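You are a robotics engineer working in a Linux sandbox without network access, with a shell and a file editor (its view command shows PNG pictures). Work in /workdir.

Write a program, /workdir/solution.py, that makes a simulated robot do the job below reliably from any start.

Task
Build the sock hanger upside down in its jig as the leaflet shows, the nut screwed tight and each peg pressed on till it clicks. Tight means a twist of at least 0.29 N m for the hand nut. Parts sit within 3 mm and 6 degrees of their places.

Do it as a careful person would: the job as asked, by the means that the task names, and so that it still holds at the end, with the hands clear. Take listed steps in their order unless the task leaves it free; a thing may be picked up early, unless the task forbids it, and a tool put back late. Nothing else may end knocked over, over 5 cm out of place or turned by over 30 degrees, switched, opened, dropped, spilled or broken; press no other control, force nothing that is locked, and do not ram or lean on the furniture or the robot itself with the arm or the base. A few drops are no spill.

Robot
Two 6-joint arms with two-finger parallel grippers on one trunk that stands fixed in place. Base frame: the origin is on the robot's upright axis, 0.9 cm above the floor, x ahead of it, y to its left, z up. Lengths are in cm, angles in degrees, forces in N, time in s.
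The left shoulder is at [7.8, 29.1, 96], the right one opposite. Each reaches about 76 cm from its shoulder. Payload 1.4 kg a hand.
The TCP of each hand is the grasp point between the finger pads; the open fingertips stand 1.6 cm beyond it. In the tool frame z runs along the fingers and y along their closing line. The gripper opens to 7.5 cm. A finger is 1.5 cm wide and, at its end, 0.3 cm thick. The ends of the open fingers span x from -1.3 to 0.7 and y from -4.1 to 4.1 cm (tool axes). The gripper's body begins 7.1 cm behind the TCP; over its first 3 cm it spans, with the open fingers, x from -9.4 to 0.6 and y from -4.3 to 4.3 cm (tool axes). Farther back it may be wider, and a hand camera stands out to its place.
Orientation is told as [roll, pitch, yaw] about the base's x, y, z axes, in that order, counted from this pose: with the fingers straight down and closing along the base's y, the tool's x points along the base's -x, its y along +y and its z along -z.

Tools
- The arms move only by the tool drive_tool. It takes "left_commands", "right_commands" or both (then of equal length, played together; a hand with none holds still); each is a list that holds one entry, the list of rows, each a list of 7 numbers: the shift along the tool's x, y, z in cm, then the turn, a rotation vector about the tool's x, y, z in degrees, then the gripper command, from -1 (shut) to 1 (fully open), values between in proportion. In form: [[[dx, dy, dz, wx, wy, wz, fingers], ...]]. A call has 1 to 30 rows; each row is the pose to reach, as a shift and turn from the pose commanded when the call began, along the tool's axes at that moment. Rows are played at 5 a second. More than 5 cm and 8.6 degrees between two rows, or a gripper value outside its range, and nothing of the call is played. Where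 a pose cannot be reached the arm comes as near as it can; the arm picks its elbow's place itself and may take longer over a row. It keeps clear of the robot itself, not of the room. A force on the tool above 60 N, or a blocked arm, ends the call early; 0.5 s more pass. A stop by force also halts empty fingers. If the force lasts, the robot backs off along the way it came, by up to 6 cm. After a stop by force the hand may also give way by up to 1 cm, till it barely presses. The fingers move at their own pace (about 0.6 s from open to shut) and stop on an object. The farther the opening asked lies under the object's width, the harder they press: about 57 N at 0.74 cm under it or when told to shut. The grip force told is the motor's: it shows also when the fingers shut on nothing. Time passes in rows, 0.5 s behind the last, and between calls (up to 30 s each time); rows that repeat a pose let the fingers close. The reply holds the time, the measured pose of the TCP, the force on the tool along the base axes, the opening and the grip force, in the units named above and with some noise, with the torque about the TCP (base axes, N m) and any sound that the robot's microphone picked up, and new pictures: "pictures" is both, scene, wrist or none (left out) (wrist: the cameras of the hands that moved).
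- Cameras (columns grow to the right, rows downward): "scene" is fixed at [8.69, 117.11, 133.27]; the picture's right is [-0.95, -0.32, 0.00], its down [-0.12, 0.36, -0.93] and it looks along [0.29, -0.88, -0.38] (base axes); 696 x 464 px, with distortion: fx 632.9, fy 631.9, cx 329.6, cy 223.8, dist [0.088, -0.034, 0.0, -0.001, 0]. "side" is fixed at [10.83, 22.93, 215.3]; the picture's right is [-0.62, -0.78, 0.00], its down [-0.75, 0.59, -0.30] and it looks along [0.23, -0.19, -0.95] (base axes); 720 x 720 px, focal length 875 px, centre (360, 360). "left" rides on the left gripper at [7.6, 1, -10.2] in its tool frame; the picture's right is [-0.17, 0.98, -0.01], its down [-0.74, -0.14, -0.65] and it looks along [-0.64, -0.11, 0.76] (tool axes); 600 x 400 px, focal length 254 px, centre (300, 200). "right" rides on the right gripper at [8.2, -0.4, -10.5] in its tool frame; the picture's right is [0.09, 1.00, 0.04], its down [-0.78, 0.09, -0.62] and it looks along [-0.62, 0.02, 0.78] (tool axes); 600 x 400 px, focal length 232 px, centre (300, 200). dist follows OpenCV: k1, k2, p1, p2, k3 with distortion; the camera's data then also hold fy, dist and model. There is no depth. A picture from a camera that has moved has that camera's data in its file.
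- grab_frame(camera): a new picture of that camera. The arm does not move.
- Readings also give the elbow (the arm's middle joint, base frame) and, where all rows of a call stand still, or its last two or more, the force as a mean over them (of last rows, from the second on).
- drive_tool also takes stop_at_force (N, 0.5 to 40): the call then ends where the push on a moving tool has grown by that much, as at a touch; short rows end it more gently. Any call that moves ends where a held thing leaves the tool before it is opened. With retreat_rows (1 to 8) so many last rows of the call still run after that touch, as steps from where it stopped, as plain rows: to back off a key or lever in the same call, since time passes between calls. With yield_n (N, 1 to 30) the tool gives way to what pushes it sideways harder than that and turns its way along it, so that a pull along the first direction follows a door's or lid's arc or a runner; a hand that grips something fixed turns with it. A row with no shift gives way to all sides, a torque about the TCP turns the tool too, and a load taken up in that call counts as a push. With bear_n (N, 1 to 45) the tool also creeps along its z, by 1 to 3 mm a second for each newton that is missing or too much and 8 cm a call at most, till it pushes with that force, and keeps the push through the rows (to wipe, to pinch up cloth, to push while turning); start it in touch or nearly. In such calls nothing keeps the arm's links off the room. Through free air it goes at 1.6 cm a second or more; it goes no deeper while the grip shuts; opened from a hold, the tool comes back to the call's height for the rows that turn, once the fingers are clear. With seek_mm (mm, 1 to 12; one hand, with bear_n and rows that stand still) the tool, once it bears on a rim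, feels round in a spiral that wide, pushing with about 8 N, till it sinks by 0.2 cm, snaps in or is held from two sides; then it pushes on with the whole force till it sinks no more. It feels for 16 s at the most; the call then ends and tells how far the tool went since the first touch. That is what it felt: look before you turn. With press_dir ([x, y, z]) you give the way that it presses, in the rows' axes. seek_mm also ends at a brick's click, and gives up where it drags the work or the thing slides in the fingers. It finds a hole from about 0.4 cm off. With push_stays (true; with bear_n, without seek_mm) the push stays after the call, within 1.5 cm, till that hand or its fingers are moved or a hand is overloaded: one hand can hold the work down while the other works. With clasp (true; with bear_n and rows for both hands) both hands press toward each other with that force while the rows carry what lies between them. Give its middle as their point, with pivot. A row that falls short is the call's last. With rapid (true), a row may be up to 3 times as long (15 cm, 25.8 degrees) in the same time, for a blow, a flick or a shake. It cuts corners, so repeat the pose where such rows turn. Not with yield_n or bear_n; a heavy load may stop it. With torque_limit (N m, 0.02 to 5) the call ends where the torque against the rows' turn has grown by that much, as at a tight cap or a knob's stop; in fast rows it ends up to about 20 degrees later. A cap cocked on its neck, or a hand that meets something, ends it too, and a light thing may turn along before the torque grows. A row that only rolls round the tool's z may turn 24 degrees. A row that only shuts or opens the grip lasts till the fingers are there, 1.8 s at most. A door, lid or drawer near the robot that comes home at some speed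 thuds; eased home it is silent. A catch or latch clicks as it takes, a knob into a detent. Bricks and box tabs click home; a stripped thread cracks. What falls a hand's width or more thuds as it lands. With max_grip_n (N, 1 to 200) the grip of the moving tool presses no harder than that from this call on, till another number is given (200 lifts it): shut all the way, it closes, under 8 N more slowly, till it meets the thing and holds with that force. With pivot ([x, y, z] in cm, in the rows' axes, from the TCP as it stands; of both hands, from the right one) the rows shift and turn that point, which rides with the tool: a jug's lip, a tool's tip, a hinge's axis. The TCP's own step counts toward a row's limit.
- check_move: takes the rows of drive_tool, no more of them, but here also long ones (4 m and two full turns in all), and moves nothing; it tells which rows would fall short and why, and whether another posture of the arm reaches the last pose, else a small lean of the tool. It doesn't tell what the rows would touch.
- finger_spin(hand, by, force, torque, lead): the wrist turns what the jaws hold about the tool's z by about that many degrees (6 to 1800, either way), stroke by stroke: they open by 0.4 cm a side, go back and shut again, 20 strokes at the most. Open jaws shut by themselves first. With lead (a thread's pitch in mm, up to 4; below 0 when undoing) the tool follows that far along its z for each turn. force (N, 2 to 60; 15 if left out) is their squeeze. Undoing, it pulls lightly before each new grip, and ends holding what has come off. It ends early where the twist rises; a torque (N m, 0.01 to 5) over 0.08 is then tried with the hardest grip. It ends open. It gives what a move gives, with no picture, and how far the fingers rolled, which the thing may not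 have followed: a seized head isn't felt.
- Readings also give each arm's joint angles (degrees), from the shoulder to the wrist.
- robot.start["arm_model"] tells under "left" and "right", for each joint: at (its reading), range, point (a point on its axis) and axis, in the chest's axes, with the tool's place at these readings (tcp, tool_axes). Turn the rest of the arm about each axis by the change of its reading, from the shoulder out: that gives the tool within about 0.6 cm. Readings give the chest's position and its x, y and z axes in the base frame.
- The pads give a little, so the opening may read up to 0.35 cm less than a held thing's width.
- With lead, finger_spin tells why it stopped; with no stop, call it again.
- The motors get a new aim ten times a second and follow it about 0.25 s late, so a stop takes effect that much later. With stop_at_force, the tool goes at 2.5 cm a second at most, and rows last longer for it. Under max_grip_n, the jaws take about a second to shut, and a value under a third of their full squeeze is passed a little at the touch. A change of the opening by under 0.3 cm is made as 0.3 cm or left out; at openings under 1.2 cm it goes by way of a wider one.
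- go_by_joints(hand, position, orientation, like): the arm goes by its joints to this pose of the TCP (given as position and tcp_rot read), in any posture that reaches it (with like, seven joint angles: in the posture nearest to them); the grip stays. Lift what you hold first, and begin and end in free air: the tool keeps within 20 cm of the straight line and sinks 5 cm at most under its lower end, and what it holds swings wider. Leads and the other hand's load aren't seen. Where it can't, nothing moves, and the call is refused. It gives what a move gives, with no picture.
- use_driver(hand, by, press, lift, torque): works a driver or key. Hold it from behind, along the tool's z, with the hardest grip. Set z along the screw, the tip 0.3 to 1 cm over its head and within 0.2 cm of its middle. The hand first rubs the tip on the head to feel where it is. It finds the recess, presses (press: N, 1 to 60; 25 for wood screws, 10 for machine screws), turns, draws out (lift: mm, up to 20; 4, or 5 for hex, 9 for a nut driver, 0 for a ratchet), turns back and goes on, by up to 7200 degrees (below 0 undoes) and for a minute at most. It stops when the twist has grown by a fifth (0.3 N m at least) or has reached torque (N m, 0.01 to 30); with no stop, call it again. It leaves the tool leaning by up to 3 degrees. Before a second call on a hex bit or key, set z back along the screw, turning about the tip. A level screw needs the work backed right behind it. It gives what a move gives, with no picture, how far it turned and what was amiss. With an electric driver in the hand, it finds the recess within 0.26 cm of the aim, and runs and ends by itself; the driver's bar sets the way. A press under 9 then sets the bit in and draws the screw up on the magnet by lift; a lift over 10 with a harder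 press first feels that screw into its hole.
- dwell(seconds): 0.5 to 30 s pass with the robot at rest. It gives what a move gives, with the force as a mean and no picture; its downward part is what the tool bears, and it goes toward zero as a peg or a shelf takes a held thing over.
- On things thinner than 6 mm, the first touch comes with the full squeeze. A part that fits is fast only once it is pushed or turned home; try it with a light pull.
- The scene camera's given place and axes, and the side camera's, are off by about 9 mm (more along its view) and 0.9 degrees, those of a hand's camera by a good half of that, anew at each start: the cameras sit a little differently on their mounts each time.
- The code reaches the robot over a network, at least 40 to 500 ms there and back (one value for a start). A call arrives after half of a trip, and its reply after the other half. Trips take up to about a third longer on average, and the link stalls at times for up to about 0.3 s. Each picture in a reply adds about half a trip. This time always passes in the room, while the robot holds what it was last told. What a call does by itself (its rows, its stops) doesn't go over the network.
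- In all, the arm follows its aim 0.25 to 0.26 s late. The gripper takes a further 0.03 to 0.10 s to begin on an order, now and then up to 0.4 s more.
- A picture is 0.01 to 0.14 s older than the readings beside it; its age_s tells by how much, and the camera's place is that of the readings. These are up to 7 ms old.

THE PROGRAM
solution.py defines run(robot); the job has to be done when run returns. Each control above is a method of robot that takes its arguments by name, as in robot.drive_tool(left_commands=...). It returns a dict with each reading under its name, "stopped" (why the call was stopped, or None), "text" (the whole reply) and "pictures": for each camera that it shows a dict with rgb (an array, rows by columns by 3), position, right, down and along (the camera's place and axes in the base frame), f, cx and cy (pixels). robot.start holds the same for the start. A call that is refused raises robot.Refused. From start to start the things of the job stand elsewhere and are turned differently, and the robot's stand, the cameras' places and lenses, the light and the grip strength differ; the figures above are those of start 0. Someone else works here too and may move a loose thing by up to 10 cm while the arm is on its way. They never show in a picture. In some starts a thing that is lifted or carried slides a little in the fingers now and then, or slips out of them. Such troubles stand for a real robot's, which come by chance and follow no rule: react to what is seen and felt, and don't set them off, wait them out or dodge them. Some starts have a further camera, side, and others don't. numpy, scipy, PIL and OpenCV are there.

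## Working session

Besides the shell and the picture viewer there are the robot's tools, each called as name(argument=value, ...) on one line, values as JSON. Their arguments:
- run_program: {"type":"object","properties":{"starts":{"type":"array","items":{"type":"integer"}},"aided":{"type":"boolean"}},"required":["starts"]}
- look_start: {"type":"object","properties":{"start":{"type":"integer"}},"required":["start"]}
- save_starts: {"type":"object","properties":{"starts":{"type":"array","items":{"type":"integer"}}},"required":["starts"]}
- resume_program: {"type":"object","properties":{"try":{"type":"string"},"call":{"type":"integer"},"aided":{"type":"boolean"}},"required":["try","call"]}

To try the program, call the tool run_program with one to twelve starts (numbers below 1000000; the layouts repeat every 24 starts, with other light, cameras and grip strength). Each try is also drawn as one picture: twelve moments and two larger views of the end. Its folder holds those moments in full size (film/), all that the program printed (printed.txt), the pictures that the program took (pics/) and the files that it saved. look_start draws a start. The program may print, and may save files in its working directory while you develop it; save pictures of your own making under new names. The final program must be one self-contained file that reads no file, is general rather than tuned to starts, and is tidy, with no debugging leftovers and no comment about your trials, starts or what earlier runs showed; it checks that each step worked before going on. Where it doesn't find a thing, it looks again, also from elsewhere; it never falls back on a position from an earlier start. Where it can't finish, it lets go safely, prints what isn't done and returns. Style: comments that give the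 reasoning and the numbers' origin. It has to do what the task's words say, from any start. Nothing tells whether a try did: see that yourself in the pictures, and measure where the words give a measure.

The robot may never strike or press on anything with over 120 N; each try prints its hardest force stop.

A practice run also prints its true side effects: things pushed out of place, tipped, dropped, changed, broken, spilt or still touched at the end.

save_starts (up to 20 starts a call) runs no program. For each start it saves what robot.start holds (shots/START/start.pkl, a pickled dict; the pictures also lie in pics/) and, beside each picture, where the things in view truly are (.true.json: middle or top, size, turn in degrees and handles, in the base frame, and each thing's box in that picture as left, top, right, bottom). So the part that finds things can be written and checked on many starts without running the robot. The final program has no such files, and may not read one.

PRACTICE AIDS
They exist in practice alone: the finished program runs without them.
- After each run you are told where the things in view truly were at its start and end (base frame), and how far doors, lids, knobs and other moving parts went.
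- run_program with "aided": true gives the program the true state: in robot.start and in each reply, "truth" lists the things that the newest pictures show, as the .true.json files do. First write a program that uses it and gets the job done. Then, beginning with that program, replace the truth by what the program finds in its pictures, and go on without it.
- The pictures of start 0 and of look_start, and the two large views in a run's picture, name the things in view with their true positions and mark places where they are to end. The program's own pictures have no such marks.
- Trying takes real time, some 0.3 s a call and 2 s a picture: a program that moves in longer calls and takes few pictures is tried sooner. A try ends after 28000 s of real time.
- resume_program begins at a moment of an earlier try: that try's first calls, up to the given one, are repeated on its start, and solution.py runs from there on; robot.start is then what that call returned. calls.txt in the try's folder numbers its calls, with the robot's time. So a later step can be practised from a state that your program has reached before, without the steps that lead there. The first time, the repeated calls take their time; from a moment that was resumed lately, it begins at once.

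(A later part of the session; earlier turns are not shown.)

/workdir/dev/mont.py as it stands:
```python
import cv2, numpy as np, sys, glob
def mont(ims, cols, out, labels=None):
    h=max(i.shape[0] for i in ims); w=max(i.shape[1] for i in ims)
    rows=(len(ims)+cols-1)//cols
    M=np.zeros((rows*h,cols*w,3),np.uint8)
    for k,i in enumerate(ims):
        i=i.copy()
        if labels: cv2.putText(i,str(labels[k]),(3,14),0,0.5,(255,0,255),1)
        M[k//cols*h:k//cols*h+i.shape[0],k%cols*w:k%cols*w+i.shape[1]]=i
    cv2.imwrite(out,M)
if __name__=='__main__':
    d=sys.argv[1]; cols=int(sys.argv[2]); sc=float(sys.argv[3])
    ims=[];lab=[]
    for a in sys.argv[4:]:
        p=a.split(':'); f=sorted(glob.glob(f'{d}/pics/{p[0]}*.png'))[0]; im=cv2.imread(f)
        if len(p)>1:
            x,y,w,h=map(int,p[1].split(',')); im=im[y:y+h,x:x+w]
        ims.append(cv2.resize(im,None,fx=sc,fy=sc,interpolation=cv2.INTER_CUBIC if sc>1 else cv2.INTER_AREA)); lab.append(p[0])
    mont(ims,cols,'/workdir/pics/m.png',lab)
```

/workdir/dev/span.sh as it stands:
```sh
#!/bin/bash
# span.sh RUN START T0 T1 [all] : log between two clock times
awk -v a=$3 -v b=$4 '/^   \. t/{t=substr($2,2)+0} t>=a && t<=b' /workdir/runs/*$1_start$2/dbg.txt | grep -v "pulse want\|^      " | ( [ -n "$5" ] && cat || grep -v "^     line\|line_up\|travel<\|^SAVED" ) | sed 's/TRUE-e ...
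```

```bash
cd /workdir && dev/span.sh 048 57 193 420 | grep -v "^ \. " | cut -c1-200; echo ------; dev/span.sh 048 57 660 760 | grep -v "^ \. " | cut -c1-200
```

```text
 laid True T [0.61 -0.18 -0.09] tilt 93/93 foot [73.3, 75.1]
PICK arm teal left (-2.4, 0.22, 0, 0) (0, 0) [29.31 28.69 73.58] cost 1.4 seat
 at grasp err [0.01 -0.01 0.08] T [0.61 -0.32 -0.08] tilt 0/0 foot [73.5, 75.5]
 lifted gap 1.4 T [0.57 -0.42 -0.15] tilt 0/1 foot [76.9, 79.0]
 hover [0.1 0.14 1.32] T [0.27 -0.78 0.22] tilt 2/1 foot [82.2, 84.7]
 land [-0.02 -0.05 0.97] want [0. 0. 1.01] T [0.22 -0.73 0.29] tilt 1/3 foot [81.9, 84.0]
 land [0.02 -0.07 0.99] want [0.01 0.03 0.97] T [0.2 -0.75 0.36] tilt 1/3 foot [81.8, 84.0]
 land [0.03 0.08 0.99] want [0.01 0.03 0.98] T [0.25 -0.78 0.37] tilt 1/4 foot [81.8, 84.0]
 hover [-0.01 0.19 1.21] T [0.2 -0.71 0.2 ] tilt 3/1 foot [82.1, 84.8]
 land [0.02 0.03 0.91] want [0.01 0.01 0.99] T [0.19 -0.78 0.32] tilt 2/0 foot [81.9, 84.3]
 sink [0.03 0.01 0.88] T [0.22 -0.78 0.29] tilt 1/1 foot [81.9, 84.2]
 land [0.09 0.14 0.92] want [0.08 0.01 0.98] T [0.22 -0.72 0.28] tilt 1/1 foot [81.9, 84.1]
 land [0.11 -0.07 0.89] want [0.09 0.01 0.96] T [0.23 -0.76 0.4 ] tilt 0/2 foot [81.9, 84.0]
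 sink [0.12 -0.08 0.87] T [0.22 -0.76 0.33] tilt 0/2 foot [81.9, 84.0]
 land [-0.05 0.08 0.83] want [-0.06 0.04 0.96] T [0.2 -0.76 0.33] tilt 1/2 foot [81.8, 84.0]
 sink [-0.03 0.07 0.8 ] T [0.2 -0.71 0.29] tilt 1/2 foot [81.6, 84.0]
 land [0.06 0.01 0.85] want [0.11 0.01 0.96] T [0.22 -0.74 0.29] tilt 2/3 foot [81.4, 84.0]
 sink [0.06 0. 0.85] T [0.21 -0.72 0.34] tilt 3/4 foot [81.4, 84.1]
 hover [0.1 0.04 1.49] T [0.22 -0.7 0.28] tilt 2/0 foot [82.5, 84.9]
 land [0.13 0.07 0.83] want [0.11 0.04 0.96] T [0.22 -0.83 0.34] tilt 0/1 foot [81.9, 84.1]
 sink [0.12 0.05 0.81] T [0.25 -0.8 0.31] tilt 0/1 foot [81.9, 84.0]
 land [-0.11 -0.11 0.82] want [-0.11 -0.06 0.96] T [0.2 -0.83 0.31] tilt 1/2 foot [81.7, 84.0]
 sink [-0.11 -0.12 0.82] T [0.21 -0.72 0.39] tilt 2/3 foot [81.6, 84.0]
 land [-0.11 -0.13 0.83] want [-0.11 -0.04 0.96] T [0.23 -0.71 0.34] tilt 3/4 foot [81.4, 84.1]
 sink [-0.1 -0.14 0.83] T [0.25 -0.72 0.41] tilt 3/4 foot [81.3, 84.1]
 hover [0.27 0.07 1.75] T [0.17 -0.69 0.33] tilt 2/1 foot [82.8, 85.2]
 land [-0.09 -0. 0.72] want [-0.11 -0.04 0.96] T [0.17 -0.82 0.41] tilt 1/0 foot [81.9, 84.0]
 sink [-0.07 -0.01 0.7 ] T [0.15 -0.79 0.33] tilt 1/0 foot [81.9, 84.0]
 lower [-0.05 0. 0.69] T [0.23 -0.75 0.37] tilt 2/0 foot [81.8, 84.0]
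 lower [-0.05 -0.03 0.7 ] T [0.24 -0.67 0.34] tilt 2/1 foot [81.6, 84.0]
 lower [0.28 -0.2 0.73] T [0.16 -0.68 0.41] tilt 4/3 foot [81.5, 84.1]
 lower [1.73 -0.52 0.49] T [0.14 -0.68 0.32] tilt 7/6 foot [81.2, 83.8]
 CONFIRM 0.00/0.00 0.00/0.00 shift 0.00 T [9.52 -6.99 -6.9 ] tilt 95/0 foot [73.4, 76.6]
 CONFIRM 0.00/0.00 0.00/0.00 shift 0.00 T [9.54 -6.99 -6.91] tilt 95/0 foot [73.4, 76.6]
 CONFIRM 0.00/0.00 0.00/0.00 shift 0.00 T [9.55 -6.99 -6.93] tilt 95/0 foot [73.4, 76.6]
 CONFIRM 0.00/0.00 0.00/0.00 shift 0.00 T [9.55 -6.99 -6.93] tilt 95/0 foot [73.4, 76.6]
SETBACK the arm did not stay on its seat
PICK arm teal left (-2.4, 0.22, 0, 24) (0, 0) [48.51 33.04 73.57] cost 1.6 seat
------
PICK arm teal left (-2.4, 0.22, 0, 24) (-20, 0) [62.13 13.06 74.43] cost 8.2 seat
 at grasp err [-0.06 0.09 0.01] T [0.73 -0.83 -0.39] tilt 95/10 foot [73.4, 76.6]
 lifted gap 1.01 T [0.71 -0.8 -0.2 ] tilt 81/8 foot [77.3, 79.4]
 hover [0. -0.05 1.32] T [0.42 0.21 0.13] tilt 90/1 foot [82.4, 84.6]
 land [-0.36 0.06 0.24] want [0. 0. 1.01] T [0.41 0.24 0.12] tilt 89/1 foot [81.4, 83.5]
 CONFIRM 0.60/0.86 0.41/0.57 shift 0.94 T [0.29 0.17 0.22] tilt 90/0 foot [80.9, 83.6]
 CONFIRM 0.38/0.38 0.41/0.55 shift 0.70 T [0.28 0.16 0.2 ] tilt 90/0 foot [80.9, 83.6]
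 CONFIRM 0.09/0.92 0.15/0.62 shift 1.34 T [0.28 0.15 0.19] tilt 90/0 foot [80.9, 83.6]
SETBACK the arm did not stay on its seat
PICK arm teal left (-2.4, 0.22, 0, 12) (0, 0) [44.28 5.34 81.66] cost 10.5 seat
 at grasp err [0.09 0.05 -0. ] T [-0.1 -0.06 -0.41] tilt 90/11 foot [80.9, 83.6]
 lifted gap 1.05 T [0.12 -0.11 -0.22] tilt 100/9 foot [84.1, 87.2]
 hover [-0. 0.13 1.47] T [0.16 0.03 -0.08] tilt 92/1 foot [82.1, 84.7]
 land [-0.32 0.11 0.24] want [0. 0. 1.01] T [0.2 0.01 -0.04] tilt 90/2 foot [81.0, 83.5]
 CONFIRM 0.48/0.83 0.38/0.60 shift 0.67 T [-0.11 0.14 0.2 ] tilt 90/0 foot [80.9, 83.6]
 CONFIRM 0.74/0.93 0.55/0.57 shift 1.10 T [-0.11 0.14 0.2 ] tilt 90/0 foot [80.9, 83.6]
PICK disc orange left (0, 0.2, 0, 34) (30, 0) [61.21 48.14 73.56] cost 1.6 seat
```

```bash
cd /workdir && cat src/55_find.py
```

```text
# ---------------------------------------------------------------------------
# Finding things. Colours, seen from above, say roughly where a thing may lie;
# only a fit of its edges makes it count as found.
# ---------------------------------------------------------------------------

KIT = {"teal": ("arm", 4), "orange": ("disc", 1), "dark": ("nut", 1),
       "yellow": ("peg", 4), "blue": ("peg", 4), "red": ("peg", 1)}
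# How a part rests on a level top, with its middle over the origin. A peg's jaws hang 3 degrees below its socket.
RESTS = dict.fromkeys(PARTS, pose()) | {"peg": pose((-PEG_LENGTH / 2, 0, PEG_RADIUS + 0.07), turn(Y * 93))}


def footprint(points, yaw, cell, rim):
    """A template of the points' hull, seen from above: it adds up to 1 inside, and to -1 on a rim around it."""
    half = int((norm(points[:, :2]).max() + rim) / cell) + 2
    inside = np.zeros((2 * half + 1,) * 2, np.uint8)
    cells = (points @ turn(Z * yaw).T)[:, :2] / cell + half
    cv2.fillConvexPoly(inside, cv2.convexHull(np.int32(cells * 8)), 1, shift=3)
    around = (ndimage.distance_transform_edt(inside == 0) <= rim / cell) & (inside == 0)
    return np.float32(inside / inside.sum() - around / max(around.sum(), 1))


def level_grid(middle, reach, cell):
    steps = np.arange(-reach, reach + cell / 2, cell)
    return np.stack([*np.meshgrid(steps + middle[0], steps + middle[1]), np.zeros((len(steps),) * 2)], -1)


def seen_from_above(picture, image, points):
    """An image's values at a grid of points in the room; 0 outside the picture."""
    pixels, depth = picture.project(points)
    return cv2.remap(np.float32(image), np.float32(pixels), None, cv2.INTER_LINEAR) * (depth > 2)


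def best_places(scores, grid, yaws, count, apart):
    """The highest peaks of a stack of score maps, one for each yaw: score, position and yaw."""
    top = scores.max(0)
    for _ in range(count):
        at = np.unravel_index(top.argmax(), top.shape)
        yield top[at], grid[at], yaws[scores[(slice(None), *at)].argmax()]
        top[norm(grid - grid[at]) < apart] = -np.inf


def leaflet_layers():
    """The leaflet shows as print higher up, and as paper that is paler than the table before and beside it."""
    def strip(z, y0, y1, ahead=0.0):
        x = z * math.tan(LEAFLET_LEAN * RAD) + ahead
        return box(x - 0.7, x + 0.7, y0, y1, z, z)[0]

    layers = [("print", strip(z, -20, 20), 0, 1) for z in (11, 16, 21)]
    for sign in (1, -1):
        layers.append(("white", strip(0, -21, 21, 1.4 * sign), 0, 2 * sign))
        layers += [("white", strip(4, end * (21 - 0.5 * sign), end * (21 - 4 * sign)), 0, 0.6 * sign) for end in (1, -1)]
    return layers


class Finder(Workplace):
    def __init__(self, robot):
        super().__init__(robot)
        self.ground, self.eyes, self.last_seen, self.glimpses = None, [], {}, {}

    def recall(self, hand, picture):
        """Put an arm's model back to where a picture was taken."""
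        self.estimator.arm_moved(hand.model, picture.joints)
        picture.pose = hand.model.camera

    def find_fixture(self, views, kind, material, layers, period, table):
        """Search all pictures at once. A layer is (material, points of a level outline, width of its rim, weight)."""
        grid, yaws = level_grid((45, 0), 80, 1.0), np.arange(0, period, 5)
        scores = np.zeros((len(yaws), *grid.shape[:2]))
        clear = [~(picture.hidden | picture.mask(self.things + [self.shelf], self.scale, 3)) for _, picture in views]
        votes = {look: [(2 * likeness(picture.rgb, look) - 1) * free for (_, picture), free in zip(views, clear)]
                 for look in {layer[0] for layer in layers}}
        for look, points, rim, weight in layers:
            level = grid + Z * (table + points[0, 2])
            total, count = (sum(seen_from_above(picture, image, level) for (_, picture), image in zip(views, images))
                            for images in (votes[look], clear))
            evidence = np.float32(total / (count + 1))
            scores += [weight * cv2.filter2D(evidence, -1, footprint(points, yaw, 1.0, rim)) for yaw in yaws]
        if kind == "leaflet":  # it faces the robot and can't stand in the jig
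            scores[np.abs(angle_gap(yaws[:, None, None], np.arctan2(grid[..., 1], grid[..., 0]) / RAD)) > 45] = -np.inf
            scores[:, norm((grid - self.jig.position)[..., :2]) < 18] = -np.inf
        found = []
        for _, position, yaw in best_places(scores, grid, yaws, 3, 5):
            thing = Thing(kind, SHAPES[kind], material, pose(position + Z * table, turn(Z * yaw)), scales=kind != "leaflet")
            slack = doubt((1.3, 1.3, 1.0 if kind == "jig" else 0.02), (0.05, 5 if kind == "leaflet" else 0.05, 3), turn(Z * yaw))
            worth = []
            for hand, picture in views:
                self.recall(hand, picture)
                fit = self.fit(hand, picture, thing, slack)
                worth.append(fit.support**2 * fit.outline)
            found.append((sum(worth), thing, worth))
        _, thing, worth = max(found, key=lambda entry: entry[0])
        dbg("fixture", kind, [(round(f[0]), f[1].position, round(heading(f[1].pose[:3, 0]))) for f in found])  #DBG
        self.estimator.put(thing, slack, self.jig)
        # Weak evidence first, while the arms' errors are large; the leaflet's print is easily taken for its edge.
        for scatter, index in itertools.product((200, 60 if kind == "leaflet" else 15), np.argsort(worth)[::-1]):
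            self.recall(*views[index])
            thing.trust += self.track(*views[index], thing, scatter, 0.45)
        if not thing.trust and kind != "leaflet":  # an unsure leaflet is still worth keeping clear of
            self.estimator.forget(thing)
            return None
        return thing

    def find_fixtures(self, views):
        """Find the jig with its hub, the pin board and the leaflet."""
        plate, top = SHAPES["jig"].corners[0][4:], circle(4, DECK)
        self.jig = self.find_fixture(views, "jig", "wood", [("wood", plate, 4, 1), ("white", top, 0, 0.5)], 90, TABLE_GUESS)
        if self.jig is None:
            raise Setback("the jig is not in sight")
        self.hub = Thing("hub", SHAPES["hub"], "white", self.jig.pose @ pose(Z * DECK * self.scale))
        self.hub.mounted = True
        self.estimator.put(self.hub, doubt((0.08, 0.08, 0.03), (0.1, 0.1, 0.8)), self.jig)
        self.find_fixture(views, "board", "wood", [("wood", SHAPES["board"].corners[0][4:], 3, 1)], 90, self.table)
        self.find_fixture(views, "leaflet", "white", leaflet_layers(), 360, self.table)

    def heights(self, points, kinds=("jig", "board"), but=None):
        """The height above the table of what lies under each point, up to a part's thickness above the plates."""
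        levels = np.arange(0.1, 2.6, 0.2) * self.scale
        probes = (points[:, None] * (1, 1, 0) + np.outer(self.table + levels, Z)).reshape(-1, 3)
        filled = np.zeros(len(probes), bool)
        for thing in self.things:
            if thing is not but and thing.holder is None and thing.kind in kinds:
                filled |= thing.shape.distances(apply(inverse(thing.pose), probes) / self.scale, 0.1) < 0
        return (filled.reshape(len(points), -1) * (levels + 0.1 * self.scale)).max(1)

    def resting(self, kind, position, yaw, but=None):
        """The pose of a part that lies there with its middle lowest, and its doubt, which is larger near a step."""
        frame = pose((*position[:2], self.table), turn(Z * yaw))
        rest = pose(RESTS[kind][:3, 3] * self.scale, RESTS[kind][:3, :3])
        cloud = apply(rest, CLOUDS[kind] * self.scale)
        even = np.ptp(self.heights(apply(frame, cloud * (1.05, 1.2, 1)), ("jig", "board", *PARTS), but)) < 0.1
        lift, tilt = (0.03, 0.5) if even else (0.2, 3 if kind == "arm" else 7)
        spin = (12, max(tilt, 2), 7) if kind == "peg" else (tilt, tilt, 5)
        along = np.linspace(cloud[:, 0].min(), cloud[:, 0].max(), 21)
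        under = np.minimum(self.heights(apply(frame, np.outer(along, X))), PLATE * self.scale)
        slopes = np.linspace(-0.3, 0.3, 31)
        middles = (under - np.outer(slopes, along)).max(1)
        propped = pose(Z * middles.min(), turn(-Y * math.atan(slopes[middles.argmin()]) / RAD))
        return frame @ propped @ rest, doubt((0.35, 0.35, lift), spin, frame[:3, :3])

    def other_ways(self, part):
        """Poses that look much like a part's own: the same way round, and end for end."""
        ends = [part.pose]
        if part.kind in ("arm", "peg"):
            middle = Z * PEG_LENGTH / 2 * self.scale if part.kind == "peg" else 0 * Z
            along = part.pose[:3, 2 if part.kind == "peg" else 0]
            aside = unit(np.cross(Z, along))
            flip = turn(180 * np.cross(along, aside)) @ turn(aside * 6 * (part.kind == "peg"))
            ends.append(nudged(part.pose @ pose(middle), 0, turn_of(flip)) @ pose(-middle))
        rolls = range(0, 180, {"peg": 90, "standing peg": 45}.get(part.kind, 180))
        return [[end @ pose(axes=turn(Z * roll)) for roll in rolls] for end in ends]

    def try_ways(self, hand, picture, part, slack):
        """The best fit for each way round of a part."""
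        others = [thing for thing in self.screens() if thing is not part]
        fits = []
        for frames in self.other_ways(part):
            twins = [Thing(part.kind, part.shape, part.material, frame) for frame in frames]
            for twin in twins:
                twin.tints = part.tints
            fits.append(max((self.estimator.fit(hand.model, picture, twin, others, slack) for twin in twins),
                            key=lambda fit: fit.merit))
        return fits

    def review(self, hand, picture, part):
        """Check a loose part against a picture: is it still there, and which way round? Tells whether it was seen."""
        middle = self.middle(part)
        if not picture.contains(middle):
            return False
        sharpness = min(picture.focal[0] / norm(middle - picture.pose[:3, 3]) / 10, 1.5)**2  # 1 at 10 pixels a cm
        fits = self.try_ways(hand, picture, part, doubt((0.2, 0.2, 0.1), 5 if part.kind == "peg" else 2))
        weight = sharpness * min(fit.shown for fit in fits)**2
        support = max(fit.support for fit in fits)
        part.trust = min(part.trust + weight * np.interp(support, (0.35, 0.6, 0.8), (-3, 0, 1)), 2)
        dbg("      review", part.material, middle, "w %.2f" % weight, [(round(f.support, 2), round(f.merit, 2)) for f in fits], "trust %.1f bias %.2f" % (part.trust, part.bias))  #DBG
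        if part.trust < 0:
            self.lose(part)
        if support < 0.6:
            return False
        part.bias = min(part.bias + weight * (fits[0].merit - fits[-1].merit), 0.3)
        best = fits[0] if part.bias >= 0 else fits[-1]
        if not np.allclose(best.start, part.pose) and (part.bias < 0 or weight > 0.4):
            self.enter(part, best.start)
        part.bias = abs(part.bias)
        self.estimator.loosen(part, doubt((0.05, 0.05, 0.01), 0.5))
        if self.track(hand, picture, part):
            return True
        self.enter(part, best.pose)  # it has been pushed a little
        return self.track(hand, picture, part)

    def lose(self, part):
        self.last_seen[part.material] = self.glimpses[part.material] = self.middle(part)
        self.estimator.forget(part)

    def enter(self, part, frame):
        middle = apply(frame, part.shape.middle * self.scale)
        part.frame = frame
        yaw = heading(frame[:3, 2 if part.kind == "peg" else 0])
        self.estimator.put(part, self.resting(part.kind, middle, yaw, part)[1], self.jig)

    def discover(self, hand, picture, material):
        """Enter the parts of one colour that a picture shows and that aren't known yet."""
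        kind = KIT[material][0]
        outline = apply(RESTS[kind], CLOUDS[kind]) * self.scale
        height = self.table + outline[:, 2].mean()
        like = likeness(picture.rgb, material)
        if material in ("yellow", "orange", "red"):  # on and near wood, only what is more vivid than the wood counts
            wood = self.jig.tints.get(hand.side, COLOURS["wood"][::2])
            hue, saturation, _ = hsv(picture.rgb)
            like *= ramp(np.abs(angle_gap(hue, wood[0])) / 50 + saturation - wood[1], 0.1, 0.25)
        blind = picture.hidden | picture.mask([self.shelf] + [t for t in self.things if t.kind == "leaflet"], self.scale, 3)
        known = picture.mask([thing for thing in self.things if thing.kind in PARTS], self.scale, 2)
        count, labels, boxes, centres = cv2.connectedComponentsWithStats(np.uint8((like > 0.5) & ~blind & ~known))
        area = cv2.contourArea(cv2.convexHull(np.float32(outline[:, :2])))
        yaws = np.arange(0, 180, {"arm": 6, "peg": 12}.get(kind, 180))
        for label in range(1, count):
            centre = picture.on_level(centres[label], height)
            reach = norm(centre - picture.pose[:3, 3])
            share = boxes[label, cv2.CC_STAT_AREA] * (picture.project(centre)[1] / picture.focal[0])**2 / area
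            if not 0.2 < share < 8 or reach > 55:
                continue
            grid = level_grid(centre, 2 * SHAPES[kind].radius + 3, 0.25)
            level = grid + Z * (height + min(self.heights(centre[None])[0], PLATE))
            blob = cv2.dilate(np.uint8(labels == label), np.ones((5, 5), np.uint8)) * like
            for _ in range(1 + int(share)):
                plan = seen_from_above(picture, blob * ~known, level)
                scores = np.array([cv2.filter2D(plan, -1, footprint(outline, yaw, 0.25, 0.5)) for yaw in yaws])
                places = [place for place in best_places(scores, grid, yaws, 2, 1.0) if place[0] > 0.2]
                part = next(filter(None, (self.prove(hand, picture, material, *place[1:]) for place in places)), None)
                if part is None:
                    break
                known |= picture.mask([part], self.scale, 2)

    def prove(self, hand, picture, material, position, yaw):
        """Enter a part that is thought to lie there, if its edges bear that out."""
        def attempt(kind, position):
            frame, slack = self.resting(kind, position, yaw)
            fits = self.try_ways(hand, picture, Thing(kind, SHAPES[kind], material, frame), slack)
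            return max(fits, key=lambda fit: fit.merit), slack

        fit, slack = attempt(KIT[material][0], position)
        if fit.thing.kind == "peg":  # one that stands looks much like one that lies farther off
            middle = self.middle(fit.thing)
            upright = attempt("standing peg", picture.on_level(picture.project(middle)[0], middle[2] + PEG_LENGTH / 2 - PEG_RADIUS))
            if upright[0].merit > fit.merit + 0.1:
                fit, slack = upright
        middle = apply(fit.pose, fit.thing.shape.middle * self.scale)
        dbg("      prove", material, fit.thing.kind, middle, "merit %.2f" % fit.merit, "sup %.2f shown %.2f out %.0f sur %.1f" % (fit.support, fit.shown, fit.outline, fit.surprise))  #DBG
        taken = any(thing.shape.distances(apply(inverse(thing.pose), middle[None]) / self.scale, 1)[0] < 0.25
                    for thing in self.things if thing.kind in PARTS)
        if taken:
            return None
        # Where it has been glimpsed before, less of it needs to show: a part close behind the jig's block never shows whole.
        least = 0.35 if norm(middle - self.glimpses.get(material, 0)) < 3 and fit.support > 0.8 else 0.6
        if fit.support < 0.72 or fit.shown < least or fit.surprise > 5:
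            if fit.support > 0.6:
                self.glimpses[material] = middle
            return None
        part = fit.thing
        self.estimator.put(part, slack, self.jig)
        self.estimator.believe(hand.model, fit, 3)
        self.review(hand, picture, part)
        return part

    def scan(self, hand, picture):
        """Bring everything that a picture shows up to date; gives the loose parts that were seen again."""
        for thing in self.things:
            if thing.kind in ("jig", "board"):
                self.track(hand, picture, thing)
        seen = [part for part in self.loose() if self.review(hand, picture, part)]
        for material, (_, count) in KIT.items():
            if sum(t.material == material and (t.mounted or t in seen or t.holder is not None) for t in self.things) < count:
                self.discover(hand, picture, material)
        return seen

    def loose(self, material=None):
        return [thing for thing in self.things if thing.kind in PARTS and not thing.mounted
                and thing.holder is None and material in (None, thing.material)]

    def in_sight(self, eye, points):
        """Which points no fixture and no mounted part hides from an eye."""
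        free = np.ones(len(points), bool)
        for thing in self.things + [self.shelf]:
            if thing.mounted or thing.kind not in PARTS:
                into, size = inverse(thing.pose), self.scale if thing.scales else 1.0
                free &= ~thing.shape.hides(apply(into, eye) / size, apply(into, points) / size)
        return free

    def inspect(self, target):
        """Take a close picture of a place, from another side than the last times; gives the hand and the picture."""
        options = []
        around = target + circle(2.2, 0.3, sides=8)
        for hand, swivel, tilt, reach in itertools.product(self.hands, (0, -35, 35, -75, 75, -90, 90), (-15, 0, 15, 30), (20, 25, 32)):
            outward, camera = heading(target - MOUNT[hand.side]), hand.model.camera_on_tool
            axes = tool_axes(outward + swivel, tilt)
            # The place is to show a little above the picture's middle, clear of the fingers.
            eye = target - axes @ camera[:3, :3] @ turn(X * 18) @ Z * reach
            if abs(swivel) == 90:  # with the place at the picture's side, the tool can lean, and the camera gets farther out
                axes = turn(-30 * turn(Z * outward)[:, 1]) @ axes
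            links = hand.model.links_for(pose(eye - axes @ camera[:3, 3], axes))
            if joint_room(hand.model.joints_for(links)) > 1:
                cost = reach / 8 + abs(swivel) / 80 + abs(tilt) / 40 + 8 * np.mean(~self.in_sight(eye, around))
                cost += sum(3 * ramp(norm(eye - old), 12, 0) for old in self.eyes[-12:]) + 0.4 * hand.parked
                options.append((cost, hand, links, eye))
        for _, hand, links, eye in sorted(options, key=lambda option: option[0]):
            if self.cost_at(hand, links, hand.OPEN, self.obstacles(hand), hand.load, 1.5) < 0.5:
                self.eyes.append(eye)
                self.travel(hand, links, None if hand.held else hand.OPEN, picture=True)
                return hand, hand.picture()
        raise Setback("no camera can get near that place")

    def search(self, material, count):
        """Look over the table, beginning where such a part was glimpsed or last seen, till enough of them are known."""
        points = level_grid((45, 0), 80, 4).reshape(-1, 3) + Z * (self.table + 1.5)
        hull = cv2.convexHull(np.float32(self.ground))
        beyond = np.array([-cv2.pointPolygonTest(hull, (float(x), float(y)), True) for x, y, _ in points])
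        order = norm(points - self.last_seen.get(material, self.jig.position)) + 3 * np.maximum(beyond, 0)
        left = (beyond < 18) & (self.heights(points) < 2)
        looked = []
        for _ in range(30):
            if len(self.loose(material)) >= count or not left.any():
                break
            target = self.glimpses.get(material)
            if target is None or self.heights(target[None], PARTS)[0] or sum(norm(target - old) < 4 for old in looked) > 2:
                target = points[left][order[left].argmin()]
            looked.append(target)
            left &= norm(points - target) > 5
            with contextlib.suppress(Setback):
                hand, picture = self.inspect(target)
                self.scan(hand, picture)
                eye = picture.pose[:3, 3]
                shown = seen_from_above(picture, ~picture.hidden, points[None])[0] > 0.5
                whole = [self.in_sight(eye, points + shift) for shift in circle(1.5, 0, sides=3)]
                left &= ~(shown & picture.contains(points, 25) & np.all(whole, 0) & (norm(points - eye) < 34))

    def gather(self, material, count, enough=None):
        """Make sure of this many loose parts of a colour, or of enough to go on: where and which way round they lie."""
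        for _ in range(2):
            self.search(material, enough or count)
            for part, _ in itertools.product(self.loose(material), range(2)):
                if part in self.things and (part.trust < 1 or part.bias < {"arm": 0.04, "peg": 0.12}.get(part.kind, 0)):
                    with contextlib.suppress(Setback):
                        self.scan(*self.inspect(self.middle(part)))
            for part in sorted(self.loose(material), key=lambda part: -part.trust)[count:]:
                self.estimator.forget(part)  # more than the kit has

    def survey(self):
        """Calibrate the cameras, sweep them over the table from above the leaflet's height, and find everything."""
        views = []
        for hand in self.hands:
            self.calibrate(hand)
            hand.follow([hand.park], opening=hand.OPEN, picture=True)
            views.append((hand, hand.picture()))
        for hand in self.hands:
            for outward, *others in ((45, 8, -8, 82), (0, 15, -22, 77), (-45, 15, -22, 77), (-55, 0, 3, 84), (-10, 0, 3, 84)):
                hand.follow([np.array([outward * np.sign(hand.park[0]), *others, 0, 0])], picture=True)
                views.append((hand, hand.picture()))
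            hand.follow([hand.park])
        try:
            self.find_fixtures(views)
            for view in views:
                self.recall(*view)
                self.scan(*view)
        finally:
            for hand in self.hands:
                hand.read(hand.reply)
        self.mark_ground()
        return True

    def take_stock(self):
        for material, (_, count) in KIT.items():
            self.gather(material, count)
        self.mark_ground()
        dbg('STOCK', round(self.scale, 3), [(p.material, round(p.trust, 1), round(p.bias, 2)) for p in self.loose()]); checkpoint(self, 'stock')  #DBG
        return True

    def mark_ground(self):
        """The table reaches as far as things stand on it, and presumably a little farther sideways; lay_down feels for it."""
        corners = [apply(thing.pose, thing.shape.corners[0] * self.scale) for thing in self.things if thing.trust >= 1]
        self.ground = feet = np.vstack([points[points[:, 2] < self.table + 3, :2] for points in corners])
        for thing, side in itertools.product(self.things, (70, -70)):
            if thing.kind == "leaflet" and thing.trust >= 1:  # it faces the table's front edge
                self.ground = np.vstack([self.ground, feet + 12 * turn(Z * (heading(thing.pose[:3, 0]) + side))[:2, 0]])
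```

```bash
cd /workdir && awk '/^   \. t/{t=substr($2,2)+0} t>=205 && t<=400' runs/048_start57/dbg.txt | grep -v "^   \. \|pulse want\|line" | cut -c1-200 | head -120
```

```text
      v214 fingers dark sup 0.53 out 505 shown 0.63 sur 1.3 [-0.01  0.01 -0.04  0.   -0.    0.03 -0.  ]
      v214 jig wood sup 0.85 out 147 shown 0.09 sur 0.7 [-0.1  -0.04 -0.07 -0.05  0.18 -0.04 -0.  ]
      review yellow [ 44.05 -15.49  75.13] w 0.00 [(0.0, 0.0), (0.0, 0.0)] trust 1.5 bias 0.16
      review blue [34.98  0.51 74.28] w 0.00 [(0.0, 0.0), (0.0, 0.0)] trust 2.0 bias 0.30
      review red [ 48.69 -10.5   74.94] w 0.00 [(0.0, 0.0), (0.0, 0.0)] trust 1.9 bias 0.30
      review blue [30.39 13.03 74.28] w 0.00 [(0.0, 0.0), (0.0, 0.0)] trust 2.0 bias 0.30
      review teal [29.31 28.69 74.54] w 1.67 [(1.0, 0.89), (1.0, 0.79)] trust 2.0 bias 0.12
      v214 arm teal sup 1.00 out 346 shown 1.00 sur 0.6 [-0.01  0.03  0.02 -0.12  0.24 -0.26  0.  ]
      review yellow [ 64.47 -22.26  74.28] w 0.00 [(0.0, 0.0), (0.0, 0.0)] trust 2.0 bias 0.30
      review blue [ 63.21 -12.22  74.21] w 0.00 [(0.0, 0.0), (0.0, 0.0)] trust 2.0 bias 0.30
      prove dark nut [22.82 27.74 74.93] merit 0.12 sup 0.16 shown 0.71 out 76 sur 1.3
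      prove dark nut [22.44 29.59 74.89] merit 0.17 sup 0.28 shown 1.00 out 111 sur 1.2
      v215 arm teal sup 1.00 out 373 shown 1.00 sur 0.8 [-0.03  0.02  0.02 -0.21 -0.58  0.33  0.  ]
    at grasp err [ 0.01 -0.01  0.08] TRUE-est [ 0.61 -0.32 -0.08] tilt 0/0 yaw -96.0/-96 foot [73.5, 75.5]
      v216 arm teal sup 0.99 out 229 shown 0.52 sur 1.8 [-0.05  0.19  0.02  1.33  1.82 -0.54  0.  ]
      v216 arm teal sup 0.99 out 226 shown 0.51 sur 1.5 [-0.05  0.21  0.04  1.53  1.81 -0.57  0.  ]
      v216 arm teal sup 0.99 out 226 shown 0.51 sur 1.3 [-0.05  0.22  0.05  1.59  1.83 -0.59 -0.  ]
      v216 arm teal sup 0.99 out 229 shown 0.52 sur 1.8 [-0.05  0.19  0.02  1.33  1.82 -0.54  0.  ]
  lifted gap 1.4 TRUE-est [ 0.57 -0.42 -0.15] tilt 0/1 yaw -96.0/-96 foot [76.9, 79.0]
      v217 arm teal sup 0.41 out 232 shown 0.53 sur 0.9 [-0.03 -0.    0.01 -0.3   0.41  0.14  0.  ]
      v217 arm teal sup 0.96 out 217 shown 0.51 sur 1.2 [ 0.17  0.27 -0.16 -1.39  1.15 -0.03 -0.  ]
      v217 arm teal sup 0.96 out 216 shown 0.52 sur 0.9 [ 0.22  0.33 -0.35 -1.3   0.95  0.04 -0.  ]
      v217 arm teal sup 0.96 out 217 shown 0.51 sur 1.2 [ 0.17  0.27 -0.16 -1.39  1.15 -0.03 -0.  ]
      v218 jig wood sup 0.98 out 499 shown 0.34 sur 2.3 [ 0.14 -0.16  0.06 -0.1  -0.42 -0.28  0.  ]
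      v219 arm teal sup 0.98 out 216 shown 0.52 sur 1.2 [ 0.06  0.08 -0.24  0.32  0.07  0.07 -0.  ]
      v219 hub white sup 0.98 out 259 shown 0.40 sur 1.3 [ 0.04 -0.04  0.06 -0.02 -0.04  0.07 -0.  ]
      v220 arm teal sup 0.94 out 219 shown 0.53 sur 0.7 [-0.01  0.   -0.02 -0.25  0.3  -0.11 -0.  ]
      v220 hub white sup 0.97 out 297 shown 0.46 sur 0.8 [-0.01 -0.06  0.03  0.   -0.05 -0.05  0.  ]
  hover [0.1  0.14 1.32] TRUE-est [ 0.27 -0.78  0.22] tilt 2/1 yaw 57.0/57 foot [82.2, 84.7]
      v221 arm teal sup 0.90 out 219 shown 0.53 sur 0.9 [-0.01  0.01 -0.01 -0.3   0.36  0.12 -0.  ]
      v221 hub white sup 0.95 out 321 shown 0.52 sur 2.8 [-0.09  0.02 -0.2   0.26  0.19 -0.15 -0.  ]
  land [-0.02 -0.05  0.97] want [0.   0.   1.01] TRUE-est [ 0.22 -0.73  0.29] tilt 1/3 yaw 57.0/57 foot [81.9, 84.0]
      v222 arm teal sup 0.94 out 218 shown 0.53 sur 0.3 [-0.    0.   -0.01 -0.05  0.18 -0.   -0.  ]
      v222 hub white sup 0.97 out 309 shown 0.50 sur 1.7 [ 0.02  0.09 -0.08  0.1  -0.01  0.08 -0.  ]
  land [ 0.02 -0.07  0.99] want [0.01 0.03 0.97] TRUE-est [ 0.2  -0.75  0.36] tilt 1/3 yaw 58.0/58 foot [81.8, 84.0]
      v223 arm teal sup 0.92 out 220 shown 0.54 sur 0.5 [ 0.   -0.   -0.01 -0.13  0.3   0.01 -0.  ]
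      v223 hub white sup 0.95 out 310 shown 0.48 sur 0.9 [-0.    0.04 -0.07  0.07  0.05  0.05 -0.  ]
  land [0.03 0.08 0.99] want [0.01 0.03 0.98] TRUE-est [ 0.25 -0.78  0.37] tilt 1/4 yaw 57.0/57 foot [81.8, 84.0]
      v224 arm teal sup 0.90 out 215 shown 0.52 sur 1.3 [ 0.02  0.    0.01  0.8  -0.5   0.07 -0.  ]
      v224 hub white sup 0.96 out 299 shown 0.46 sur 1.8 [-0.01 -0.13  0.12 -0.12 -0.1  -0.12  0.  ]
  hover [-0.01  0.19  1.21] TRUE-est [ 0.2  -0.71  0.2 ] tilt 3/1 yaw 57.0/57 foot [82.1, 84.8]
      v225 arm teal sup 0.94 out 216 shown 0.53 sur 1.0 [-0.    0.02 -0.01 -0.1   0.27 -0.08 -0.  ]
      v225 hub white sup 0.96 out 315 shown 0.49 sur 1.4 [-0.04  0.09 -0.08  0.14  0.12  0.03 -0.  ]
  land [0.02 0.03 0.91] want [0.01 0.01 0.99] TRUE-est [ 0.19 -0.78  0.32] tilt 2/0 yaw 57.0/57 foot [81.9, 84.3]
      v226 arm teal sup 0.87 out 216 shown 0.53 sur 0.4 [-0.    0.01 -0.    0.07  0.11  0.08 -0.  ]
      v226 hub white sup 0.97 out 315 shown 0.49 sur 1.8 [-0.05 -0.04 -0.06 -0.    0.08  0.01 -0.  ]
  sink [0.03 0.01 0.88] TRUE-est [ 0.22 -0.78  0.29] tilt 1/1 yaw 57.0/57 foot [81.9, 84.2]
      v227 arm teal sup 0.97 out 218 shown 0.54 sur 0.7 [-0.01  0.01 -0.01 -0.17  0.24  0.06 -0.  ]
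      v227 hub white sup 0.95 out 308 shown 0.46 sur 1.3 [-0.04 -0.1  -0.01 -0.02 -0.   -0.22  0.  ]
  land [0.09 0.14 0.92] want [0.08 0.01 0.98] TRUE-est [ 0.22 -0.72  0.28] tilt 1/1 yaw 58.0/58 foot [81.9, 84.1]
      v228 arm teal sup 0.89 out 218 shown 0.54 sur 0.4 [ 0.   -0.   -0.    0.16  0.08 -0.05 -0.  ]
      v228 hub white sup 0.96 out 307 shown 0.49 sur 1.4 [ 0.02  0.1  -0.02  0.06  0.03  0.27 -0.  ]
  land [ 0.11 -0.07  0.89] want [0.09 0.01 0.96] TRUE-est [ 0.23 -0.76  0.4 ] tilt 0/2 yaw 58.0/58 foot [81.9, 84.0]
      v229 arm teal sup 0.88 out 218 shown 0.54 sur 0.2 [ 0.    0.   -0.    0.08  0.07  0.01 -0.  ]
      v229 hub white sup 0.97 out 307 shown 0.49 sur 0.9 [ 0.02 -0.01 -0.02 -0.   -0.04 -0.02 -0.  ]
  sink [ 0.12 -0.08  0.87] TRUE-est [ 0.22 -0.76  0.33] tilt 0/2 yaw 58.0/59 foot [81.9, 84.0]
      v230 arm teal sup 0.94 out 216 shown 0.53 sur 1.1 [ 0.02 -0.01  0.01  0.38 -0.25  0.16 -0.  ]
      v230 hub white sup 0.96 out 315 shown 0.50 sur 0.6 [-0.02  0.04 -0.02  0.04  0.06 -0.01 -0.  ]
  land [-0.05  0.08  0.83] want [-0.06  0.04  0.96] TRUE-est [ 0.2  -0.76  0.33] tilt 1/2 yaw 57.0/58 foot [81.8, 84.0]
      v231 arm teal sup 0.98 out 215 shown 0.52 sur 0.5 [ 0.01  0.01  0.    0.33 -0.15  0.04 -0.  ]
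      v231 hub white sup 0.95 out 315 shown 0.50 sur 3.0 [-0.04 -0.15  0.   -0.12  0.04 -0.26 -0.  ]
  sink [-0.03  0.07  0.8 ] TRUE-est [ 0.2  -0.71  0.29] tilt 1/2 yaw 57.0/58 foot [81.6, 84.0]
      v232 arm teal sup 0.94 out 218 shown 0.54 sur 1.4 [-0.02  0.02 -0.01 -0.53  0.39 -0.12 -0.  ]
      v232 hub white sup 0.96 out 319 shown 0.51 sur 0.5 [-0.03  0.01 -0.03  0.04  0.06 -0.01 -0.  ]
  land [0.06 0.01 0.85] want [0.11 0.01 0.96] TRUE-est [ 0.22 -0.74  0.29] tilt 2/3 yaw 59.0/59 foot [81.4, 84.0]
      v233 arm teal sup 0.94 out 218 shown 0.54 sur 0.5 [-0.01 -0.   -0.01 -0.17  0.23 -0.   -0.  ]
      v233 hub white sup 0.95 out 315 shown 0.50 sur 1.1 [ 0.01 -0.03 -0.01  0.   -0.02  0.03 -0.  ]
  sink [0.06 0.   0.85] TRUE-est [ 0.21 -0.72  0.34] tilt 3/4 yaw 59.0/59 foot [81.4, 84.1]
      v234 arm teal sup 0.96 out 217 shown 0.54 sur 0.3 [ 0.01  0.01 -0.01  0.17  0.02 -0.   -0.  ]
      v234 hub white sup 0.98 out 293 shown 0.47 sur 2.5 [ 0.03 -0.02  0.19 -0.09 -0.14 -0.02  0.  ]
  hover [0.1  0.04 1.49] TRUE-est [ 0.22 -0.7   0.28] tilt 2/0 yaw 57.0/57 foot [82.5, 84.9]
      v235 arm teal sup 0.93 out 217 shown 0.54 sur 0.5 [ 0.    0.01 -0.01 -0.28  0.21  0.01 -0.  ]
      v235 hub white sup 0.97 out 310 shown 0.47 sur 0.8 [-0.03 -0.03 -0.05  0.02  0.03 -0.02 -0.  ]
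  land [0.13 0.07 0.83] want [0.11 0.04 0.96] TRUE-est [ 0.22 -0.83  0.34] tilt 0/1 yaw 58.0/59 foot [81.9, 84.1]
      v236 arm teal sup 0.90 out 221 shown 0.55 sur 0.4 [-0.    0.   -0.02  0.02  0.15  0.02 -0.  ]
      v236 hub white sup 0.97 out 314 shown 0.48 sur 1.6 [-0.03 -0.05 -0.02  0.   -0.01 -0.14 -0.  ]
  sink [0.12 0.05 0.81] TRUE-est [ 0.25 -0.8   0.31] tilt 0/1 yaw 59.0/59 foot [81.9, 84.0]
      v237 arm teal sup 0.93 out 221 shown 0.55 sur 0.4 [ 0.    0.   -0.01  0.01  0.17  0.04 -0.  ]
      v237 hub white sup 0.94 out 326 shown 0.53 sur 1.3 [ 0.06  0.08  0.02  0.02 -0.04  0.28  0.  ]
  land [-0.11 -0.11  0.82] want [-0.11 -0.06  0.96] TRUE-est [ 0.2  -0.83  0.31] tilt 1/2 yaw 58.0/58 foot [81.7, 84.0]
      v238 arm teal sup 0.94 out 221 shown 0.55 sur 0.3 [-0.   -0.   -0.01 -0.09  0.15  0.01 -0.  ]
      v238 hub white sup 0.94 out 326 shown 0.53 sur 1.8 [-0.07 -0.05 -0.04  0.    0.08 -0.17 -0.  ]
  sink [-0.11 -0.12  0.82] TRUE-est [ 0.21 -0.72  0.39] tilt 2/3 yaw 58.0/58 foot [81.6, 84.0]
      v239 arm teal sup 0.93 out 221 shown 0.55 sur 0.2 [-0.    0.   -0.    0.07  0.1   0.03 -0.  ]
      v239 hub white sup 0.94 out 329 shown 0.53 sur 0.7 [-0.03 -0.04 -0.02 -0.01  0.06 -0.07 -0.  ]
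  land [-0.11 -0.13  0.83] want [-0.11 -0.04  0.96] TRUE-est [ 0.23 -0.71  0.34] tilt 3/4 yaw 58.0/58 foot [81.4, 84.1]
      v240 arm teal sup 0.92 out 223 shown 0.56 sur 0.3 [ 0.    0.    0.   -0.04  0.17  0.03  0.  ]
      v240 hub white sup 0.95 out 329 shown 0.54 sur 1.5 [-0.03  0.01 -0.08  0.03  0.11  0.04 -0.  ]
  sink [-0.1  -0.14  0.83] TRUE-est [ 0.25 -0.72  0.41] tilt 3/4 yaw 58.0/58 foot [81.3, 84.1]
      v241 arm teal sup 0.93 out 217 shown 0.54 sur 0.4 [ 0.01  0.01 -0.01  0.03  0.   -0.08 -0.  ]
      v241 hub white sup 0.97 out 286 shown 0.45 sur 2.3 [ 0.02 -0.04  0.16 -0.12 -0.12 -0.04  0.  ]
  hover [0.27 0.07 1.75] TRUE-est [ 0.17 -0.69  0.33] tilt 2/1 yaw 56.0/57 foot [82.8, 85.2]
      v242 arm teal sup 0.93 out 214 shown 0.53 sur 1.2 [ 0.02 -0.    0.01  0.62 -0.46  0.05 -0.  ]
      v242 hub white sup 0.94 out 327 shown 0.52 sur 1.3 [ 0.03  0.12 -0.06  0.06  0.04  0.14 -0.  ]
  land [-0.09 -0.    0.72] want [-0.11 -0.04  0.96] TRUE-est [ 0.17 -0.82  0.41] tilt 1/0 yaw 56.0/56 foot [81.9, 84.0]
      v243 arm teal sup 0.93 out 214 shown 0.53 sur 0.4 [ 0.01  0.    0.01  0.12 -0.23  0.04 -0.  ]
      v243 hub white sup 0.95 out 327 shown 0.52 sur 1.4 [-0.   -0.04 -0.02 -0.01  0.01 -0.1  -0.  ]
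  sink [-0.07 -0.01  0.7 ] TRUE-est [ 0.15 -0.79  0.33] tilt 1/0 yaw 56.0/56 foot [81.9, 84.0]
      v244 arm teal sup 0.96 out 214 shown 0.53 sur 0.4 [ 0.    0.01 -0.    0.06 -0.1   0.07 -0.  ]
      v244 hub white sup 0.96 out 327 shown 0.52 sur 2.7 [-0.09 -0.09 -0.07 -0.03  0.12 -0.08 -0.  ]
  lower [-0.05  0.    0.69] TRUE-est [ 0.23 -0.75  0.37] tilt 2/0 yaw 56.0/56 foot [81.8, 84.0]
      v245 arm teal sup 0.95 out 214 shown 0.53 sur 0.3 [-0.    0.01 -0.   -0.06  0.06  0.03 -0.  ]
      v245 hub white sup 0.97 out 318 shown 0.52 sur 1.3 [ 0.04 -0.03 -0.   -0.02 -0.05 -0.29 -0.  ]
  lower [-0.05 -0.03  0.7 ] TRUE-est [ 0.24 -0.67  0.34] tilt 2/1 yaw 55.0/55 foot [81.6, 84.0]
      v246 arm teal sup 0.97 out 214 shown 0.53 sur 0.5 [-0.01  0.   -0.01 -0.21  0.24 -0.03 -0.  ]
      v246 hub white sup 0.98 out 312 shown 0.50 sur 1.2 [ 0.   -0.   -0.03  0.04  0.02  0.33 -0.  ]
  lower [ 0.28 -0.2   0.73] TRUE-est [ 0.16 -0.68  0.41] tilt 4/3 yaw 54.0/54 foot [81.5, 84.1]
      v247 arm teal sup 0.97 out 214 shown 0.54 sur 0.5 [ 0.01  0.   -0.01 -0.33  0.15 -0.04 -0.  ]
      v247 hub white sup 0.96 out 300 shown 0.41 sur 3.1 [-0.08  0.    0.06 -0.01  0.06 -0.95 -0.  ]
  lower [ 1.73 -0.52  0.49] TRUE-est [ 0.14 -0.68  0.32] tilt 7/6 yaw 54.0/54 foot [81.2, 83.8]
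```

```bash
cd /workdir && python dev/v.py 2 1.3 048_57 217 219 230 240 && cat dev/v.py
```

```text
import sys,cv2,glob; sys.path.insert(0,'/workdir/dev')
from mont import mont
# v.py cols scale run:idx[:x,y,w,h] ...   (crop in the picture's own pixels)
cols=int(sys.argv[1]); sc=float(sys.argv[2]); ims=[];lab=[];run=None;crop=None
for a in sys.argv[3:]:
    if '_' in a: run=glob.glob(f'/workdir/runs/*{a.replace("_","_start")}')[0]; continue
    if ',' in a: crop=[2*int(v) for v in a.split(',')]; continue
    im=cv2.imread(f'{run}/v/{int(a):03d}.jpg')
    if crop: x,y,w,h=crop; im=im[y:y+h,x:x+w]
    ims.append(cv2.resize(im,None,fx=sc/2,fy=sc/2,interpolation=cv2.INTER_CUBIC if sc>2 else cv2.INTER_AREA)); lab.append(run[-11:]+' '+a)
mont(ims,cols,'/workdir/pics/m.png',lab)
```

View /workdir/pics/m.png

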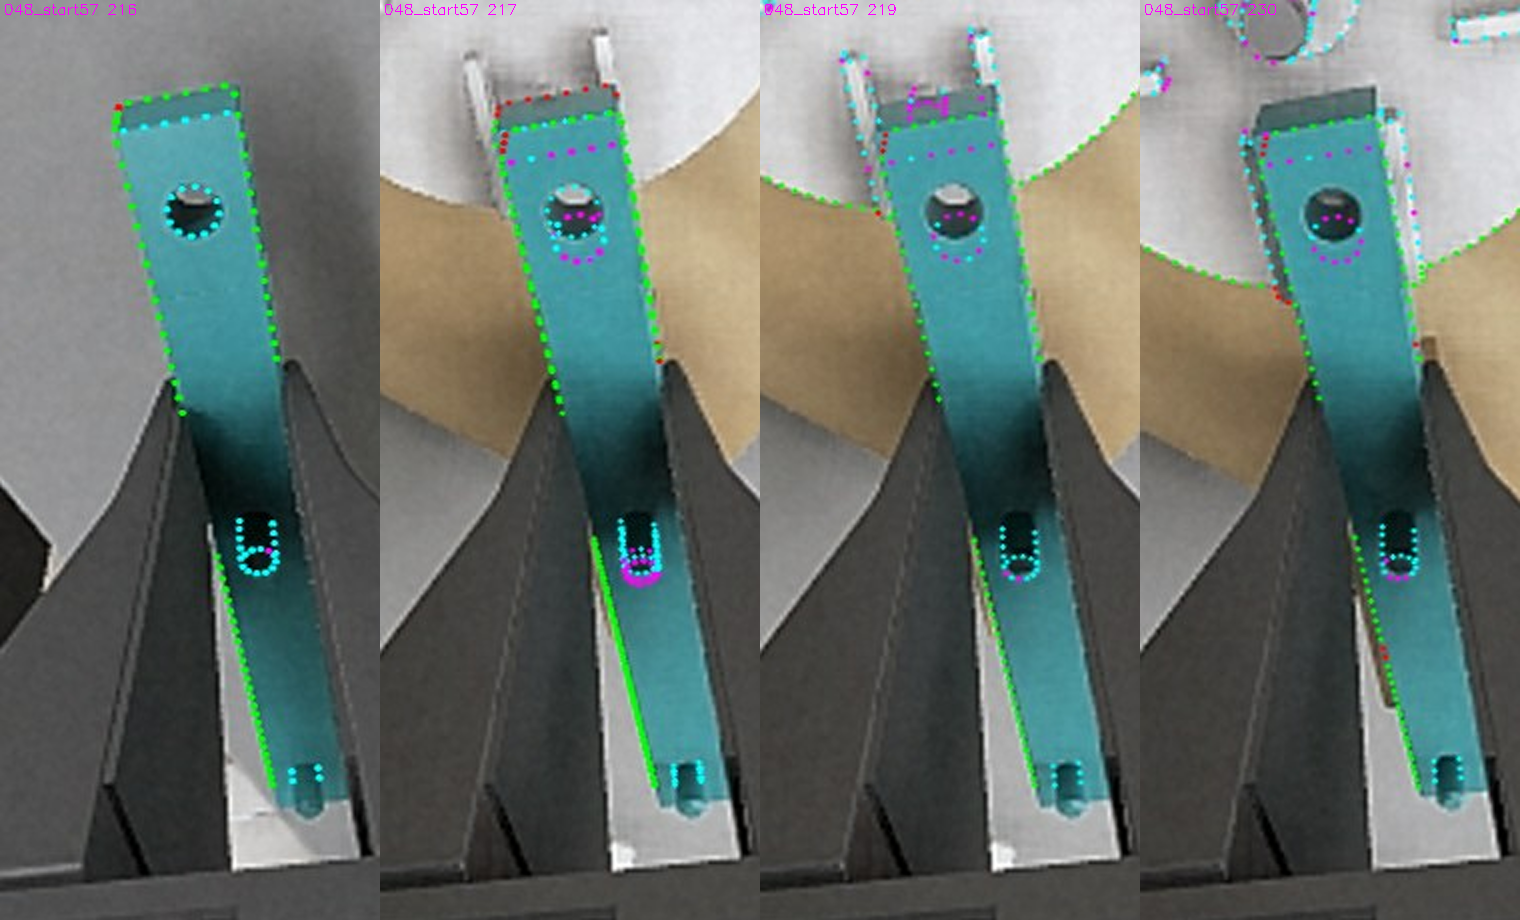

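```bash
cd /workdir && python dev/v.py 4 4 048_57 240,80,95,230 216 217 219 230
```

```text
(no output)
```

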